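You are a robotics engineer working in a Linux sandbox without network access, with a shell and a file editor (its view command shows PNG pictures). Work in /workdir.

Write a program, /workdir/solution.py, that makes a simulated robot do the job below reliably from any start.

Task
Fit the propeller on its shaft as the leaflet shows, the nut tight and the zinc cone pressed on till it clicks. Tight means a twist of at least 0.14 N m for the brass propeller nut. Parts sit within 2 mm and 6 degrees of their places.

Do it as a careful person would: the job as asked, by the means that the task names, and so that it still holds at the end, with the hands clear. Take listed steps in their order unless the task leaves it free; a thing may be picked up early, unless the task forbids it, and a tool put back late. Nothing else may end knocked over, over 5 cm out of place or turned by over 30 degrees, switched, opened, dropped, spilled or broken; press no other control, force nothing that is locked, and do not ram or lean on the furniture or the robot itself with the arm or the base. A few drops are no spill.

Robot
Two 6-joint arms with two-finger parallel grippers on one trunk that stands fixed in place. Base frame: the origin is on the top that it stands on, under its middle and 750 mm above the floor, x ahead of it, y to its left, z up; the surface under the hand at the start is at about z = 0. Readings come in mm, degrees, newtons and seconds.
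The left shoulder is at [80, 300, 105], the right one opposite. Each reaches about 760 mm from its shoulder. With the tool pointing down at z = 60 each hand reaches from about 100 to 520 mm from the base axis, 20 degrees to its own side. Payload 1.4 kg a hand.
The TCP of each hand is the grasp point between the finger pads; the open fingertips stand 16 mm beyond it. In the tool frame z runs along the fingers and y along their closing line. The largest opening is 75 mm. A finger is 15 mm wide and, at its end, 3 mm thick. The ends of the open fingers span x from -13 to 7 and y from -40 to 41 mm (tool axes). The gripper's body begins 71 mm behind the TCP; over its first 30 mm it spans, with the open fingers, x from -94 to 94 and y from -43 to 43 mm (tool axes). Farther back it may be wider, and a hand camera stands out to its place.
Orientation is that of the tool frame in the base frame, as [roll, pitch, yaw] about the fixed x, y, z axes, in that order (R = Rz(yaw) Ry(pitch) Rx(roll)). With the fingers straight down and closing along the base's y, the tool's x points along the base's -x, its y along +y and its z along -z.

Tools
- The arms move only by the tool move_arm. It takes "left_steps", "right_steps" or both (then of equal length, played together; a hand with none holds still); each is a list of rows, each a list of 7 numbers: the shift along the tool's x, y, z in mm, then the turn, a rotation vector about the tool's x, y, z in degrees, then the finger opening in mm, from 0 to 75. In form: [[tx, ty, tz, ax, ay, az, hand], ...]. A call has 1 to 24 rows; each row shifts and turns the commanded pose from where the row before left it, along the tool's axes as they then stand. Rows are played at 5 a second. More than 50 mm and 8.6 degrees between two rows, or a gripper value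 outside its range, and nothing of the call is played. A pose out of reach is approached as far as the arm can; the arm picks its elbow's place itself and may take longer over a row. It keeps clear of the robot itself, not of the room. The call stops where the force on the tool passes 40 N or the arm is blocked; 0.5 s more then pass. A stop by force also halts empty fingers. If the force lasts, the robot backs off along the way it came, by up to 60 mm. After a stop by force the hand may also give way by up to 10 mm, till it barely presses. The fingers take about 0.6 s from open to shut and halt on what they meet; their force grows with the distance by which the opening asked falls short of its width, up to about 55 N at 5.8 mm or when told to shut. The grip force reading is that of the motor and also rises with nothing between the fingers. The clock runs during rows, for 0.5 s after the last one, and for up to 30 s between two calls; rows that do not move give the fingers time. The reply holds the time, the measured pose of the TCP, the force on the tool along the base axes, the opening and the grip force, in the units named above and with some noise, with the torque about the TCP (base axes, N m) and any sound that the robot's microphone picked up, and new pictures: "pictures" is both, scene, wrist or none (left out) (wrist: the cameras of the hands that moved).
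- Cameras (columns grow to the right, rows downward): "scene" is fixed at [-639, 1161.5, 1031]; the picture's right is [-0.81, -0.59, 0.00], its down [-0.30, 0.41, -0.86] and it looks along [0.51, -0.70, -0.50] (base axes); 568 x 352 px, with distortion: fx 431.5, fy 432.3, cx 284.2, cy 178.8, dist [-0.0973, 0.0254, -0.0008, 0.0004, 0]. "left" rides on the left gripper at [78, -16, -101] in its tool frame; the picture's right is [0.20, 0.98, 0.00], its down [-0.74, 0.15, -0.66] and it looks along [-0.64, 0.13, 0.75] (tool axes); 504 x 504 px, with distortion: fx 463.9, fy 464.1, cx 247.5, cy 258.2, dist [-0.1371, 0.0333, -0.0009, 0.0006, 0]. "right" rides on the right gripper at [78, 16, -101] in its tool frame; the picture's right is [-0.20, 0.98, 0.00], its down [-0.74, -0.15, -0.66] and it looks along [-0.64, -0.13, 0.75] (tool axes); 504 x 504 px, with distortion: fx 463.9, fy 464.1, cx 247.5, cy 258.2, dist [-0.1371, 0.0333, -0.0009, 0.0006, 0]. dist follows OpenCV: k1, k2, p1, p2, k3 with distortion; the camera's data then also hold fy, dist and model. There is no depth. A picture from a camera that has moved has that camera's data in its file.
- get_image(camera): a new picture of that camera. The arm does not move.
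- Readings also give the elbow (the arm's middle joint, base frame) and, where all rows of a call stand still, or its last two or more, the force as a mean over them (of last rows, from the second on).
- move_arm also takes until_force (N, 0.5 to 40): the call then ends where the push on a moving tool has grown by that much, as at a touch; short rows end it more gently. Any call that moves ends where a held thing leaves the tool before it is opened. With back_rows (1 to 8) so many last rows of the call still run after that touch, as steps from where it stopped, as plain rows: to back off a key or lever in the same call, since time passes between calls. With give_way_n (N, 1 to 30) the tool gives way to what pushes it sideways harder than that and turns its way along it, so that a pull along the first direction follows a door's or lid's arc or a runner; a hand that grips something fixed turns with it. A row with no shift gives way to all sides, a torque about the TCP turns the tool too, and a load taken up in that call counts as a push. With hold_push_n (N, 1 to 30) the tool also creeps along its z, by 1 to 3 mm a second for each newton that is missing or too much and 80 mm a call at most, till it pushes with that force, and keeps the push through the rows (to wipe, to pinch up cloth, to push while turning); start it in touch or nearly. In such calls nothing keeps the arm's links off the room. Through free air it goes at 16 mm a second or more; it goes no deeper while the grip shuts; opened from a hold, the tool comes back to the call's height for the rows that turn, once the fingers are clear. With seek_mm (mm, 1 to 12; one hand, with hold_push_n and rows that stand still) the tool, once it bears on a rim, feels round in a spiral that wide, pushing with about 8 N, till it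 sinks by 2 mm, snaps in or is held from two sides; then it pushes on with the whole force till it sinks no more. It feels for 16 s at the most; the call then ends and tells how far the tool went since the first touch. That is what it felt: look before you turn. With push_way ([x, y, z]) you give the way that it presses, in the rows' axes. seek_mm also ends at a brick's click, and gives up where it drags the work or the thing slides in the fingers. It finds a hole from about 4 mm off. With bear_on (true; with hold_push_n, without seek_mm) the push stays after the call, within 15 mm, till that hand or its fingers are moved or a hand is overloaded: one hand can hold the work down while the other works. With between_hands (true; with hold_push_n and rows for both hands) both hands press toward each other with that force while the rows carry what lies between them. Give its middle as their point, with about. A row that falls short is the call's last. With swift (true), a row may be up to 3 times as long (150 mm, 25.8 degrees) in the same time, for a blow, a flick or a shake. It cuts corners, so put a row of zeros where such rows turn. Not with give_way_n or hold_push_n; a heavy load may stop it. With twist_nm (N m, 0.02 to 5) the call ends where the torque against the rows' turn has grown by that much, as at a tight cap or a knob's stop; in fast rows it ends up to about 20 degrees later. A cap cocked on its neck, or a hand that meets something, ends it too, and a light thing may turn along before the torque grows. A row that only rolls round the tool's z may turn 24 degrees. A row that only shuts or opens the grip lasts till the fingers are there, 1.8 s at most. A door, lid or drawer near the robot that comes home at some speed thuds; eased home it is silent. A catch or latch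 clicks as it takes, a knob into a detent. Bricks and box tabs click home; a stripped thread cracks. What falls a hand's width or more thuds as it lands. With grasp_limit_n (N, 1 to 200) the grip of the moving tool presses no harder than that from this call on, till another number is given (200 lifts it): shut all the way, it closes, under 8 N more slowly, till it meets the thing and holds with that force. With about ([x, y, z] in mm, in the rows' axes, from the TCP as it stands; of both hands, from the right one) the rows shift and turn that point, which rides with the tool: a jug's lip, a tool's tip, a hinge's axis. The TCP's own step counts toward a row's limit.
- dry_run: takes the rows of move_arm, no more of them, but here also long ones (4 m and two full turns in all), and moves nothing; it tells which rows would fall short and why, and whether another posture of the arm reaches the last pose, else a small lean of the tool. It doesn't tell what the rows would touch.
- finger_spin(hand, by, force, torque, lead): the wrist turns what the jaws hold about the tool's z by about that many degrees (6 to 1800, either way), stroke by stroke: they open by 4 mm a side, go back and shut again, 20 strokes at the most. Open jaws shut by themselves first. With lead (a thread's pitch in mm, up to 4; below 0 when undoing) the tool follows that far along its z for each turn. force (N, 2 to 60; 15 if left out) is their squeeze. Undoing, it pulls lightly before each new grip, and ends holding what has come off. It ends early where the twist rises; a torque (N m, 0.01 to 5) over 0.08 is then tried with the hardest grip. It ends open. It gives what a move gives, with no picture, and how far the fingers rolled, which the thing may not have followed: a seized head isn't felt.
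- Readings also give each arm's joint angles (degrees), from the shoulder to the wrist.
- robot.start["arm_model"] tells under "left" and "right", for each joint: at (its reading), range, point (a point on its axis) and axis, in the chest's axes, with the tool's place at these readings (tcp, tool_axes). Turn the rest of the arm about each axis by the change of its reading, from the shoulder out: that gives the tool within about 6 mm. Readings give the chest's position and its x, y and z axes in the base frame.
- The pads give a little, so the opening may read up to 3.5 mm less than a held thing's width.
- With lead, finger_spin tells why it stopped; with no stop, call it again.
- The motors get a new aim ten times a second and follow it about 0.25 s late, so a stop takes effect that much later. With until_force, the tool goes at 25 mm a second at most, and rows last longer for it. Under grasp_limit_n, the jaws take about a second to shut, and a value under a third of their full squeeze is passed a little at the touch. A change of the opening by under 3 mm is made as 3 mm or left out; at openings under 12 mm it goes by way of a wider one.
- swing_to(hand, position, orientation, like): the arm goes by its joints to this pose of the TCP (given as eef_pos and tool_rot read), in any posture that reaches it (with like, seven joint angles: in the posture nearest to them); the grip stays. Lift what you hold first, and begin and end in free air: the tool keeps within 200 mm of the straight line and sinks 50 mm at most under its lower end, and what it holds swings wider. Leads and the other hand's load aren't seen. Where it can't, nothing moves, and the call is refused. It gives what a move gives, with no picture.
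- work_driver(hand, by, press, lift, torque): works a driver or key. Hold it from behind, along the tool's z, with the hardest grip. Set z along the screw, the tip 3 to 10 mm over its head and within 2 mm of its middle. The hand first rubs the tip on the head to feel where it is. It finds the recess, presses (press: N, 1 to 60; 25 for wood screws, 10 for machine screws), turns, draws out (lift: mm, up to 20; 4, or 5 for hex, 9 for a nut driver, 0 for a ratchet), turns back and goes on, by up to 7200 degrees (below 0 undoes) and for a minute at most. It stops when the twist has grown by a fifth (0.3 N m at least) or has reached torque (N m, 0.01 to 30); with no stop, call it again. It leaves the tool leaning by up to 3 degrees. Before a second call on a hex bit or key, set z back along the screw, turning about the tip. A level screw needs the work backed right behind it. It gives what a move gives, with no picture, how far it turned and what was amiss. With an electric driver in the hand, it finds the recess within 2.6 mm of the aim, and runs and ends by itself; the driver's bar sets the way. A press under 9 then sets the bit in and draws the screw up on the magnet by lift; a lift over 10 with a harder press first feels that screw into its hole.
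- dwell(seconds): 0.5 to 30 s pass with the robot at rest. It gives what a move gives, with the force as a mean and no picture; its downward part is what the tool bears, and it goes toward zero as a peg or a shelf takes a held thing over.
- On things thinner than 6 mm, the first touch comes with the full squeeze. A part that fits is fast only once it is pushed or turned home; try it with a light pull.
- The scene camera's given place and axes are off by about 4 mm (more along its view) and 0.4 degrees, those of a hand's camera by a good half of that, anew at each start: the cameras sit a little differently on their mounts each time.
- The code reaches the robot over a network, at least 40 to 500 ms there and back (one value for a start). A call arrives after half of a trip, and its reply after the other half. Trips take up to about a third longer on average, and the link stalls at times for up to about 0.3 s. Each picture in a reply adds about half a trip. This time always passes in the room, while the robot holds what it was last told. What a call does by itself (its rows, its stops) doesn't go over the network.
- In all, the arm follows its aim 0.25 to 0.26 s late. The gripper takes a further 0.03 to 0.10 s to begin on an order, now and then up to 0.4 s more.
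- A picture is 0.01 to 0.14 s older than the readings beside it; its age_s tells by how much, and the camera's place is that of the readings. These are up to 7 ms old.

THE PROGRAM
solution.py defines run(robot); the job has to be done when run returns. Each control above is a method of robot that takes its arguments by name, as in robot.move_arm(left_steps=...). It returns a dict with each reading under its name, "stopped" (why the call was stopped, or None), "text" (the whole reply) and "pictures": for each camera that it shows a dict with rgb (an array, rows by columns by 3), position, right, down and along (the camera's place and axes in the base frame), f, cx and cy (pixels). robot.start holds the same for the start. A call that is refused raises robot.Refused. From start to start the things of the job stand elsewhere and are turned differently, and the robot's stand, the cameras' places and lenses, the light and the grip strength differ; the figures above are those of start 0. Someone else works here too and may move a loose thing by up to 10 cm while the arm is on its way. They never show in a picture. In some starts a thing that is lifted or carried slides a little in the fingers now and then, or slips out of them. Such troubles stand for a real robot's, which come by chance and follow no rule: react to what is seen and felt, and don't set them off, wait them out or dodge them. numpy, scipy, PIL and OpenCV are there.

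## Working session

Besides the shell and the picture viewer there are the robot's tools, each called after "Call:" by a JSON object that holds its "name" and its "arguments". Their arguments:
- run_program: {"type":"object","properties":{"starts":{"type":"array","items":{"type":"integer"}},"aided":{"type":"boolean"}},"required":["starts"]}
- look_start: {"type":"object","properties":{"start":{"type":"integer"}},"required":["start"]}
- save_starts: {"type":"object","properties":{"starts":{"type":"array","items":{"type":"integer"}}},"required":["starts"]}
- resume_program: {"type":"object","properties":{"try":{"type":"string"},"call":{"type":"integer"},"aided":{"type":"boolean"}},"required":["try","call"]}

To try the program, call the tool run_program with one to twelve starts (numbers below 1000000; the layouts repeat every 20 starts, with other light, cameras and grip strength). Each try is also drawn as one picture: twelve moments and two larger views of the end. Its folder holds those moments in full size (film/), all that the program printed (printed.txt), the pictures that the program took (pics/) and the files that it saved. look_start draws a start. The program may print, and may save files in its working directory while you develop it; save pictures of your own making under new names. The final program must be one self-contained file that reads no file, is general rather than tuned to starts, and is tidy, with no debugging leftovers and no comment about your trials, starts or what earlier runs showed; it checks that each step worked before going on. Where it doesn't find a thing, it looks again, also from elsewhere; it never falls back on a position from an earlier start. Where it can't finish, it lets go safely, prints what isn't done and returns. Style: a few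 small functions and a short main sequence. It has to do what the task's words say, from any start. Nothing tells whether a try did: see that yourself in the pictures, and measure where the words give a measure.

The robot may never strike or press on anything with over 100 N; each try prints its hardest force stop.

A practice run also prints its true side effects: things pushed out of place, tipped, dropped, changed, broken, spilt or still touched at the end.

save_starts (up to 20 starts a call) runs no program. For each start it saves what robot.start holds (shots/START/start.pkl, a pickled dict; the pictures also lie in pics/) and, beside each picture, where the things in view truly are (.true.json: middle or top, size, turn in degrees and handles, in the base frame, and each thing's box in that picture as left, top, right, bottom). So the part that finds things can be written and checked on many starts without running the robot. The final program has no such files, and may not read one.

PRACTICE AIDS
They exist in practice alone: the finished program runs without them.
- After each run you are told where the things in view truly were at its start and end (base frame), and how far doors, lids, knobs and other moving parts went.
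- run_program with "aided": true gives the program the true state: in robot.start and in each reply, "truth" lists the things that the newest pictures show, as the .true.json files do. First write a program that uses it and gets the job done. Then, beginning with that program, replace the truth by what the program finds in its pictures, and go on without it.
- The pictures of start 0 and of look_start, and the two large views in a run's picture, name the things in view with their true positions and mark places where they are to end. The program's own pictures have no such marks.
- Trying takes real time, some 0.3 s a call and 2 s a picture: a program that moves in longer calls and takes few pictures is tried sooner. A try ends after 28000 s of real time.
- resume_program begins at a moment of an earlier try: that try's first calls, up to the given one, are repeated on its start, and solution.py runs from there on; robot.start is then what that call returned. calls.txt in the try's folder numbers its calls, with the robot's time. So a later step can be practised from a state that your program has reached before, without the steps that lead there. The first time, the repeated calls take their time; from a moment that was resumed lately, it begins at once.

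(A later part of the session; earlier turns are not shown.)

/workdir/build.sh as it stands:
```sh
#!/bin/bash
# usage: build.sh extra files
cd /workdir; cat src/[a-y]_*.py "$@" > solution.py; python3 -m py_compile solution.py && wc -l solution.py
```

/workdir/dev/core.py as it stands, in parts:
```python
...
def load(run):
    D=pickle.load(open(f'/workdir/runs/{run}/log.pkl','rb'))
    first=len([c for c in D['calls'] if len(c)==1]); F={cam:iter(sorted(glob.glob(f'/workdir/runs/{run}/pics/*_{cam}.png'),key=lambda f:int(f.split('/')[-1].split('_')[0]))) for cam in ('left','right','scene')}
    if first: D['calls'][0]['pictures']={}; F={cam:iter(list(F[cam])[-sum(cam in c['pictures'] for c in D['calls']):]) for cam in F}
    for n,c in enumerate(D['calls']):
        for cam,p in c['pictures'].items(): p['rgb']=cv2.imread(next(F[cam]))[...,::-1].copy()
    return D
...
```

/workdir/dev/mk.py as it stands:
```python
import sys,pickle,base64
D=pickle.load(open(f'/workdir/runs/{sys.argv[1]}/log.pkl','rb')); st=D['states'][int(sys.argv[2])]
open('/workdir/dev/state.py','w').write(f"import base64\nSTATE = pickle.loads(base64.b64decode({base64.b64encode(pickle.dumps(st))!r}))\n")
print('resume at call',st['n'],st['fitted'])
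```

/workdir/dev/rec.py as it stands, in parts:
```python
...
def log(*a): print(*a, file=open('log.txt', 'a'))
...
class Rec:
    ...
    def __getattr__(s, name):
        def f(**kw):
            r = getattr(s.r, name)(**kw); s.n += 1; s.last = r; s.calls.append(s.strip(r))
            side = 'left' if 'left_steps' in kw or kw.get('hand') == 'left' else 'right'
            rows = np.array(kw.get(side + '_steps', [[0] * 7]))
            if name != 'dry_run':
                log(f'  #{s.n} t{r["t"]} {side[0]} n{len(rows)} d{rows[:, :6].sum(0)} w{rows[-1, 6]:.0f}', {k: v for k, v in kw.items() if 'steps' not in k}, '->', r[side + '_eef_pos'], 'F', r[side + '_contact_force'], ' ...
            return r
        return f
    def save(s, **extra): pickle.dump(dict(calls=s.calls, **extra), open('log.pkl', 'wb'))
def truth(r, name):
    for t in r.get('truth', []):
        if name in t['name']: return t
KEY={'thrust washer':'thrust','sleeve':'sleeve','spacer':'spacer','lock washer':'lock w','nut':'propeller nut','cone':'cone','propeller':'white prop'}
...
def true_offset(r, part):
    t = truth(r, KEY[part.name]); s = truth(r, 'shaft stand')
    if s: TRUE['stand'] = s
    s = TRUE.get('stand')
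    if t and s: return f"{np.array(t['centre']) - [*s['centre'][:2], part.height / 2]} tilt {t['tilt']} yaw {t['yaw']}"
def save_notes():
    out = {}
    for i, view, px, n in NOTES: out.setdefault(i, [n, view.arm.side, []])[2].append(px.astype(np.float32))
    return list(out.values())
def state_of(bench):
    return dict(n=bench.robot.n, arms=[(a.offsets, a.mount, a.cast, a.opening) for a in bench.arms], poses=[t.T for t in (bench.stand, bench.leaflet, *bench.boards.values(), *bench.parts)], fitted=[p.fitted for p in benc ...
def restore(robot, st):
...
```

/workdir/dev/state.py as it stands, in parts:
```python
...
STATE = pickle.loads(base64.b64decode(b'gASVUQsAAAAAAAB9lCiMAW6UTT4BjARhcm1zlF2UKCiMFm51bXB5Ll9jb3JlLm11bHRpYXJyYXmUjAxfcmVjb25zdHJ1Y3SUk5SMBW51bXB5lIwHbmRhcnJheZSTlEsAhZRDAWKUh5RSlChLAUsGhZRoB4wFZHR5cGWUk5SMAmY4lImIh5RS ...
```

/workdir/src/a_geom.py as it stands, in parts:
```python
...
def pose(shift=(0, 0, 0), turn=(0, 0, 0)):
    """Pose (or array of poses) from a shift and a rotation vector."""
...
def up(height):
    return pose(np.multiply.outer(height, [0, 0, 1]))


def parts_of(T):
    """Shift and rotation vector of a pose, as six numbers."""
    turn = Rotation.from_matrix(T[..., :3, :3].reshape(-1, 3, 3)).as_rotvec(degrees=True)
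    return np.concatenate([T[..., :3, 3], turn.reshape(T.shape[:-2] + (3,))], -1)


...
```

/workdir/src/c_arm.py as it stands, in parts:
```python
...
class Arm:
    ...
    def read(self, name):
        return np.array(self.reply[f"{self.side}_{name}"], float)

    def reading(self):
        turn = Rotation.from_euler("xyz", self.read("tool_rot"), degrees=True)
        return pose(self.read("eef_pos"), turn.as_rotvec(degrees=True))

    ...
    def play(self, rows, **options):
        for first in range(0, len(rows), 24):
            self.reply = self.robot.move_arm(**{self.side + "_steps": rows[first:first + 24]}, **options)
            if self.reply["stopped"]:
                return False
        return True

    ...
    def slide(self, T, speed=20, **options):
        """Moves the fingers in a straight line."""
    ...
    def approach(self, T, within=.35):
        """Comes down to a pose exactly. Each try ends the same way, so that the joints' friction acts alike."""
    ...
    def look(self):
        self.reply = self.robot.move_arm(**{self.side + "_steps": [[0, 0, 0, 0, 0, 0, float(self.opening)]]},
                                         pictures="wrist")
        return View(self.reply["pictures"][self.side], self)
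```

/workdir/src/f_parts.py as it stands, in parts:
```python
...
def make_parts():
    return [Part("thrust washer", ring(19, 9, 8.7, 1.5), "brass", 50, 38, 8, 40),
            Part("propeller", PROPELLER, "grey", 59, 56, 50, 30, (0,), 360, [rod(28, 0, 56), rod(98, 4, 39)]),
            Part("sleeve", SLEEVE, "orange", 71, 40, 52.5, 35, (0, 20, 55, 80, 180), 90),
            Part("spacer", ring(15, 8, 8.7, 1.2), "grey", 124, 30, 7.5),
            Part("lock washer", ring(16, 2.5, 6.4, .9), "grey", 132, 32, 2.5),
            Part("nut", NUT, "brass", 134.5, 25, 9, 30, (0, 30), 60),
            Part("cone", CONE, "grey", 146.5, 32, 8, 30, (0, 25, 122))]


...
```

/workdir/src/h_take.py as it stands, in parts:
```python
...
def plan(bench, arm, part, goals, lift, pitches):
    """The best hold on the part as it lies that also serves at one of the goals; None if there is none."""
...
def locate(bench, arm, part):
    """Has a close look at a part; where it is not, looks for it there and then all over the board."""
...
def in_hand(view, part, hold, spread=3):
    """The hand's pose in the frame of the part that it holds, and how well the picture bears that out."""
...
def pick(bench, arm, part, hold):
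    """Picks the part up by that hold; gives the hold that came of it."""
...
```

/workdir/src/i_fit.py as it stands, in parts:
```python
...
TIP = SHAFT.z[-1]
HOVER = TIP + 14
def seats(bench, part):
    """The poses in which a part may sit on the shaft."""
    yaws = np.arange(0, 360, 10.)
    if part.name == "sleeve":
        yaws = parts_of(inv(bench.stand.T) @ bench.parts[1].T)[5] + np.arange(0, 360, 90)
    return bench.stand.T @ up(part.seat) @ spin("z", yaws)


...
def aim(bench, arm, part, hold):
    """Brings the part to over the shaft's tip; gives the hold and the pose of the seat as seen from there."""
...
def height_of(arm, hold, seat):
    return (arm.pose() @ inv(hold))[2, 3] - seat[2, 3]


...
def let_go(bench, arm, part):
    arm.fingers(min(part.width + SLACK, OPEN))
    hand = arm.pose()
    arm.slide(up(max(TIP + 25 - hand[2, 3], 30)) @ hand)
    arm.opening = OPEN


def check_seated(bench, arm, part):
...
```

```bash
cd /workdir && python3 - <<'E'
p='dev/rec.py'; s=open(p).read()
s=s.replace("""r['stopped'] or '', r.get('sound') or '', '|'.join(l for l in r['text'].split('\\n') if 'sound' in l or 'hear' in l))""","""'|'.join(l for l in r['text'].split('\\n') if not l.startswith(('left', 'right', 'chest', 't:', 'truth'))), {k: v for k, v in r.items() if not k.startswith(('left', 'right', 'chest')) and k not in ('t', 'truth', 'text', 'stopped', 'pictures')} or '')""")
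open(p,'w').write(s)
E
cat > dev/x_cone.py <<'E'
def tr(arm, part, hold, seat, what):
    t = truth(arm.reply, KEY[part.name]); T = arm.pose() @ inv(hold)
    log('  >', what, T[:3, 3] - seat[:3, 3], parts_of(inv(seat) @ T)[3:], 'F', arm.read('contact_force'), 'w', arm.read('gripper_width'), '| true', t and (t['centre'], t['foot_top_z'], t['tilt']))
def run(robot):
    robot = Rec(robot); states = []
    try:
        bench = restore(robot, STATE); arm = bench.right
        part = bench.parts[5]; hold, seat = STATE['extra']
        let_go(bench, arm, part)
        part.T, part.fitted = bench.stand.T @ up(part.seat) @ inv(pose(turn=parts_of(bench.stand.T)[3:])) @ pose(turn=parts_of(arm.pose() @ inv(hold))[3:] * [0, 0, 1]), True
        check_seated(bench, arm, part)
        part = bench.parts[6]
        locate(bench, arm, part)
        hold = plan(bench, arm, part, seats(bench, part), HOVER + 5 - part.seat, np.arange(20, 51, 5))
        hold = pick(bench, arm, part, hold)
        hold, seat = aim(bench, arm, part, hold)
        states.append(dict(state_of(bench), extra=(hold, seat)))
        arm.approach(up(TIP + 3 - part.seat) @ seat @ hold); tr(arm, part, hold, seat, 'over')
        for f in (5, 10, 15, 20, 25, 30):
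            arm.slide(up(-6) @ seat @ hold, 2, until_force=f); tr(arm, part, hold, seat, f'push {f}')
        arm.look()
        arm.slide(up(4) @ arm.pose(), 1, until_force=5); tr(arm, part, hold, seat, 'pull')
        let_go(bench, arm, part)
        part.T, part.fitted = pose(bench.stand.T[:3, 3] - seat[:3, 3] + [0, 0, part.seat]) @ seat, True
        check_seated(bench, arm, part)
    except Exception:
        import traceback; log(traceback.format_exc())
    finally:
        robot.save(states=states, notes=save_notes())
E
python3 - <<'E'
import pickle,base64
D=pickle.load(open('/workdir/runs/016_start2/log.pkl','rb')); st=D['states'][-1]; st['n']=331
open('/workdir/dev/state.py','w').write(f"import base64\nSTATE = pickle.loads(base64.b64decode({base64.b64encode(pickle.dumps(st))!r}))\n")
E
./build.sh dev/rec.py dev/state.py dev/x_cone.py
```

```text
1184 solution.py
```

Call:
{"name": "resume_program", "arguments": {"try": "016_start2", "call": 331, "aided": true}}

```text
start 2: the program ran to its end; ended at 735 s after 39 calls; force stops 0; side effects: none; picture: runs/018_start2/film.png
truly, at the start (base frame, mm): propeller shaft stand middle [203.0, -18.0, 80.0], turned -112.0 degrees; brass thrust washer middle [284.0, -173.0, 14.0], turned 11.0 degrees; white propeller middle [270.0, 219.0, 37.0], turned -90.0 degrees; orange drive sleeve middle [150.0, -169.0, 36.0], turned 59.0 degrees; steel spacer middle [254.0, -271.0, 13.0], turned 158.0 degrees; dark lock washer middle [232.0, -202.0, 18.0], turned -90.0 degrees; brass propeller nut middle [283.0, -353.0, 15.0], turned -128.0 degrees; zinc nose cone middle [319.0, -278.0, 25.0], turned -48.0 degrees; hardware board middle [262.0, -272.0, 11.0], turned -90.0 degrees; propeller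 board middle [266.0, 228.0, 11.0], turned -90.0 degrees; propeller leaflet middle [533.0, 62.0, 133.0], turned -92.0 degrees
truly, at the end (base frame, mm): propeller shaft stand middle [203.0, -18.0, 80.0], turned -112.0 degrees; white propeller middle [192.0, -20.0, 87.0], turned -135.0 degrees; orange drive sleeve middle [203.0, -18.0, 97.0], turned 134.0 degrees; steel spacer middle [203.0, -19.0, 128.0], turned -136.0 degrees; dark lock washer middle [203.0, -18.0, 133.0], turned -42.0 degrees; brass propeller nut middle [203.0, -18.0, 140.0], turned -17.0 degrees; zinc nose cone middle [203.0, -18.0, 164.0], turned 11.0 degrees; propeller board middle [265.0, 228.0, 11.0], turned -90.0 degrees; hardware board middle [262.0, -272.0, 11.0], turned -90.0 degrees; propeller leaflet middle [533.0, 62.0, 133.0], turned -92.0 degrees
```

```bash
cd /workdir; R=$(ls runs | tail -1); echo $R; cat runs/$R/log.txt | grep -v '^  #[^|]*g [0-9.]*  *$' | sed 's/  */ /g; s/ d\[.*stopped/ STOP/; s/the force on the tool changed by as much as was asked; the commanded pose now lies on the row.s line, as far along as the tool got//' | cut -c1-260
```

```text
018_start2
 shaft [ 0.1 -0.3 -0.8] score 0.40 sd [3.6 1.1 3.1]
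 seated [-0.2 -0.3 0.2 0.3 -0.8 1.3] score 0.58 [ 0. 0. 134.] tilt 0 yaw -17.0
 track cone [ 315.1 -287.5 22.2] tilt 4 score 0.77
 track cone [ 315.1 -287.5 22.1] tilt 4 score 0.77
 plan cone cost 0.7 pitch 30 q [ 5. -17.5 144.1 22.7 1.4 3.3]
 track cone [ 314.2 -286.6 22.7] tilt 4 score 0.51
 track cone [ 313.9 -286.1 23. ] tilt 3 score 0.46
 at grasp, miss [-0.3 0.1 0.7]
 in hand cone [-1.1 -0.3 0.2 -0.3 -0.8 -0.1] score 0.67
 in hand cone [-0.5 0.1 0.5 0. -0.1 0. ] score 0.58
 shaft [-1.5 -2.7 1.1] score 0.49 sd [2.3 0.8 2.3]
 aim error [ 2.5 0.7 -0.4 0. -0.2 -0. ] true [ 0. 3. 172.] tilt 2 yaw 11.0
 in hand cone [ 0.5 -0. -0.6 0.2 1.1 0.2] score 0.59
 shaft [-1.6 -3. 1. ] score 0.49 sd [2.3 0.8 2.3]
 aim error [ 0.6 0.4 -0.7 0.2 1.2 0.2] true [ -1. 0. 173.] tilt 2 yaw 11.0
 > over [-0.2 0.3 16.4] [-0. -0. 0.1] F [-0.2 1.3 0.7] w 30.6 | true ([203.0, -19.0, 179.0], [162.0, 195.0], 1)
 #359 t718.5 r n12 STOP in row 10 (right hand)': ""}
 > push 5 [0.8 1.2 3.1] [ 0.1 -0.4 -0. ] F [-1.1 -1.6 -0.4] w 30.6 | true ([203.0, -18.0, 166.0], [149.0, 182.0], 0)
 #360 t720.2 r n5 STOP in row 4 (right hand)': ""}
 > push 10 [1. 0.9 3.1] [ 0.1 -0.8 -0.1] F [-1. -1.7 0.4] w 30.6 | true ([203.0, -18.0, 166.0], [149.0, 182.0], 1)
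 #361 t722.0 r n5 STOP in row 5 (right hand)': ""}
 > push 15 [0.6 1.2 2.9] [-0. -0.1 0. ] F [-2. -3.8 2.6] w 30.6 | true ([203.0, -18.0, 165.0], [149.0, 182.0], 0)
 #362 t723.9 r n5 d[ 5.5 -0.2 7. -0. 0.1 0. ] w0 {'until_force': 20} -> [201.8, -18.6, 167.8] F [-3.1, -6.2, 17.6] M [-0.07, 0.19, -0.01] w 30.6 g 58.4 heard: snap {'heard': 'snap'}
 > push 20 [-0. 0.9 -0. ] [-0. -0.3 0. ] F [-3.1 -6.2 17.6] w 30.6 | true ([203.0, -18.0, 164.0], [148.0, 180.0], 0)
 > push 25 [ 0.7 0.9 -3.3] [ 0.1 -0.8 -0. ] F [-5.2 -9.7 20.4] w 30.6 | true ([203.0, -18.0, 164.0], [148.0, 180.0], 0)
 > push 30 [ 0.6 0.6 -4.3] [ 0.1 -0.5 -0.1] F [-5.8 -8.6 25.3] w 30.6 | true ([203.0, -18.0, 164.0], [148.0, 180.0], 0)
 > pull [ 0.6 1. -3. ] [ 0.1 -0.3 -0. ] F [-4.4 -7.3 16.9] w 30.6 | true ([203.0, -18.0, 164.0], [148.0, 180.0], 0)
 shaft [ 1.2 -0.6 -0. ] score 0.36 sd [4.3 1.2 4.6]
 seated [-0.2 0. 2.3 0.5 -0. 2.2] score 0.68 [ 0. 0. 148.] tilt 0 yaw 11.0
```

```bash
cd /workdir && sed -i 's/146.5, 32/148, 32/' src/f_parts.py && cat > dev/x_seek.py <<'E'
def tr(arm, part, hold, seat, what):
    t = truth(arm.reply, KEY[part.name]); T = arm.pose() @ inv(hold)
    log('  >', what, T[:3, 3] - seat[:3, 3], parts_of(inv(seat) @ T)[3:], 'F', arm.read('contact_force'), 't', arm.reply['t'], '| true', true_offset(arm.reply, part))
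def seek(arm, mm, n=8):
    way = [float(v) for v in -arm.reading()[2, :3]]
    arm.play([[0, 0, 0, 0, 0, 0, 0.]] * 2, hold_push_n=n, seek_mm=mm, push_way=way)
def run(robot):
    robot = Rec(robot); states = []
    try:
        bench = restore(robot, STATE); arm = bench.right
        part = bench.parts[0]
        locate(bench, arm, part)
        hold = plan(bench, arm, part, seats(bench, part), HOVER + 5 - part.seat, np.arange(20, 51, 5))
        hold = pick(bench, arm, part, hold)
        hold, seat = aim(bench, arm, part, hold)
        for off, z0 in (((6, 0), 163), ((-3, -6), 163), ((0, 1.5), 135), ((1.5, 0), 135), ((-1.5, -2.5), 135)):
            tried = pose([*off, 0]) @ seat
            arm.slide(up(z0 - part.seat) @ seat @ hold)
            arm.approach(up(z0 - part.seat) @ tried @ hold); tr(arm, part, hold, seat, f'over {off}')
            arm.slide(up(-25) @ arm.pose(), 4, until_force=7); tr(arm, part, hold, seat, 'touch')
            if arm.reply['stopped']:
                seek(arm, 8 if z0 > 150 else 3); tr(arm, part, hold, seat, 'sought')
            arm.slide(up(z0 - part.seat - height_of(arm, hold, seat)) @ arm.pose(), 10)
            hold = in_hand(arm.look(), part, hold)[0]
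    except Exception:
        import traceback; log(traceback.format_exc())
    finally:
        robot.save(states=states, notes=save_notes())
E
python3 dev/mk.py 012_start2 0; ./build.sh dev/rec.py dev/state.py dev/x_seek.py
cat > dev/l.sh <<'E'
#!/bin/bash
# usage: l.sh run from-pattern [width]
R=$1; [ "$R" = - ] && R=$(ls /workdir/runs | tail -1)
sed -n "/$2/,\$p" /workdir/runs/$R/log.txt | grep -v '^  #[^|]*g [0-9.]*  *$' | sed "s/  */ /g; s/ d\[.* g [0-9.]* / /; s/the force on the tool changed by as much as was asked; the commanded pose now lies on the row.s line, as far along as the tool got/FORCE/; s/ {.*//; s/stopped in row/STOP/; s/ (\(right\|left\) hand)//" | cut -c1-${3:-200}
E
chmod +x dev/l.sh
```

```text
resume at call 42 [False, False, False, False, False, False, False]
1183 solution.py
```

Call:
{"name": "resume_program", "arguments": {"try": "012_start2", "call": 42, "aided": true}}

```text
start 2: the program ran to its end; ended at 229 s after 65 calls; force stops 0; side effects: prop thrust is still touched; picture: runs/019_start2/film.png
truly, at the start (base frame, mm): propeller shaft stand middle [203.0, -18.0, 80.0], turned -112.0 degrees; brass thrust washer middle [284.0, -173.0, 14.0], turned 11.0 degrees; white propeller middle [270.0, 219.0, 37.0], turned -90.0 degrees; orange drive sleeve middle [150.0, -169.0, 36.0], turned 59.0 degrees; steel spacer middle [254.0, -271.0, 13.0], turned 158.0 degrees; dark lock washer middle [232.0, -202.0, 18.0], turned -90.0 degrees; brass propeller nut middle [283.0, -353.0, 15.0], turned -128.0 degrees; zinc nose cone middle [319.0, -278.0, 25.0], turned -48.0 degrees; hardware board middle [262.0, -272.0, 11.0], turned -90.0 degrees; propeller board middle [266.0, 228.0, 11.0], turned -90.0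 degrees; propeller leaflet middle [533.0, 62.0, 133.0], turned -92.0 degrees
truly, at the end (base frame, mm): propeller shaft stand middle [203.0, -18.0, 80.0], turned -112.0 degrees; brass thrust washer middle [202.0, -19.0, 137.0], turned 42.0 degrees; white propeller middle [270.0, 219.0, 37.0], turned -90.0 degrees; orange drive sleeve middle [150.0, -169.0, 36.0], turned 59.0 degrees; zinc nose cone middle [319.0, -278.0, 25.0], turned -48.0 degrees; propeller board middle [266.0, 228.0, 11.0], turned -90.0 degrees; hardware board middle [262.0, -272.0, 11.0], turned -90.0 degrees; propeller leaflet middle [533.0, 62.0, 133.0], turned -92.0 degrees
```

```bash
cd /workdir; dev/l.sh - 'aim error' 330
```

```text
 aim error [ 0.1 0.5 0.1 -0.1 0.3 -0.3] true [ 1. 2. 173.5] tilt 1 yaw 37.0
 in hand thrust washer [ 0. -0. 0. -0. -0. -0.] score 0.58
 shaft [-0.2 -0.6 -0.4] score 0.67 sd [4.2 1.3 2.6]
 aim error [ 0.1 0.1 0.9 0. -0.1 0. ] true [ 1. 2. 173.5] tilt 1 yaw 37.0
 > over (6, 0) [ 5.4 0.2 112.4] [ 0.1 -0. 0.3] F [-0.3 0.6 0.1] t 125.9 | true [ 7. 2. 161.5] tilt 1 yaw 38.0
 #70 t127.5 r n7 STOP 4: FORCE
 > touch [ 7.1 4.4 111.1] [ 0.8 -1.2 0.3] F [ 1.8 0.1 -0.6] t 127.5 | true [ 8. 6. 160.5] tilt 1 yaw 38.0
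 #71 t144.9 r n2 the right tool went since the first touch: [-5.6, 2.7, -2.8]
 > sought [ 1.7 8.6 107.1] [ 3. -6.4 -0.4] F [-0.1 -0.5 5.6] t 144.9 | true [ 4. 10. 159.5] tilt 6 yaw 42.0
 in hand thrust washer [-0.1 -0.6 -0.6 0.3 0.5 -0.1] score 0.20
 > over (-3, -6) [ -3.6 -7.3 111.8] [-0.2 0.2 0. ] F [0.3 0.9 1.7] t 154.7 | true [ -4. -6. 162.5] tilt 13 yaw 42.0
 > touch [-1.6 -4. 89.5] [ 0.4 -0.7 -0.1] F [1.5 2.2 0.8] t 156.9 | true [ -2. -2. 140.5] tilt 12 yaw 42.0
 in hand thrust washer [ 1.2 0.3 0.9 -0.1 11.5 0.1] score 0.21
 > over (0, 1.5) [ 0.3 1.4 85.1] [-0. 0. -0.] F [-0.8 -0.1 1.1] t 167.4 | true [ 0. 1. 135.5] tilt 2 yaw 43.0
 #87 t169.3 r n7 STOP 5: FORCE
 > touch [ 0.2 0.5 71.9] [-0.2 0.3 -0. ] F [-0.9 -1.7 -2. ] t 169.3 | true [ 0. 0. 121.5] tilt 2 yaw 43.0
 #88 t190.7 r n2 the right tool went since the first touch: [-0.8, -1.3, 0.3]
 > sought [-2.2 -0.2 1. ] [ 1.9 -2.3 -0.1] F [ 1.8 3.6 -1.5] t 190.7 | true [-1. -1. 51.5] tilt 1 yaw 43.0
 in hand thrust washer [-0.9 -1.1 0.2 1. -7.7 0.3] score 0.17
 > over (1.5, 0) [ 1.5 0.1 85. ] [ 0.1 -0.1 -0.1] F [0.3 1.4 1.1] t 202.2 | true [ 1. 1. 134.5] tilt 10 yaw 42.0
 #96 t204.2 r n7 STOP 6: FORCE
 > touch [ 1. -0.4 72.5] [ 0.1 -0.1 0. ] F [-1.8 -3.4 2.1] t 204.2 | true [ 0. 1. 122.5] tilt 10 yaw 43.0
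 #97 t212.8 r n2 the right tool went since the first touch: [-0.5, -1.3, -61.1]
 > sought [-0.4 -2. 11.3] [ 0.5 -0.7 -0.1] F [-1.2 -1.5 2.8] t 212.8 | true [ 0. 0. 61.5] tilt 10 yaw 43.0
 in hand thrust washer [-0.3 0.5 0.7 -1.5 7.7 0.7] score 0.24
 > over (-1.5, -2.5) [-1.3 -2.6 83.8] [-0.2 0. -0.2] F [ 0.6 -0.3 0. ] t 224.1 | true [ -2. -2. 133.5] tilt 3 yaw 42.0
 > touch [-0.3 -1.6 60.9] [ 0.1 -0.4 -0.3] F [0.1 0.1 0.7] t 226.3 | true [ -1. -1. 110.5] tilt 2 yaw 42.0
 in hand thrust washer [ 0.7 0.2 0.8 1.9 -7.9 0.9] score 0.17
```

```bash
cd /workdir && grep -n "pictures" runs/012_start2/log.txt | sed -n '22,48p' | awk '{print $2}' | tr '\n' ' '; python3 dev/see.py 012_start2 60,120,152,183 760 150,200,370,504
```

```text
#49 #53 #59 #64 #74 #77 #80 #82 #86 #92 #97 #105 #108 #111 #113 #117 #123 #126 #135 #137 #140 #142 #146 #151 #156 #166 #168 
```

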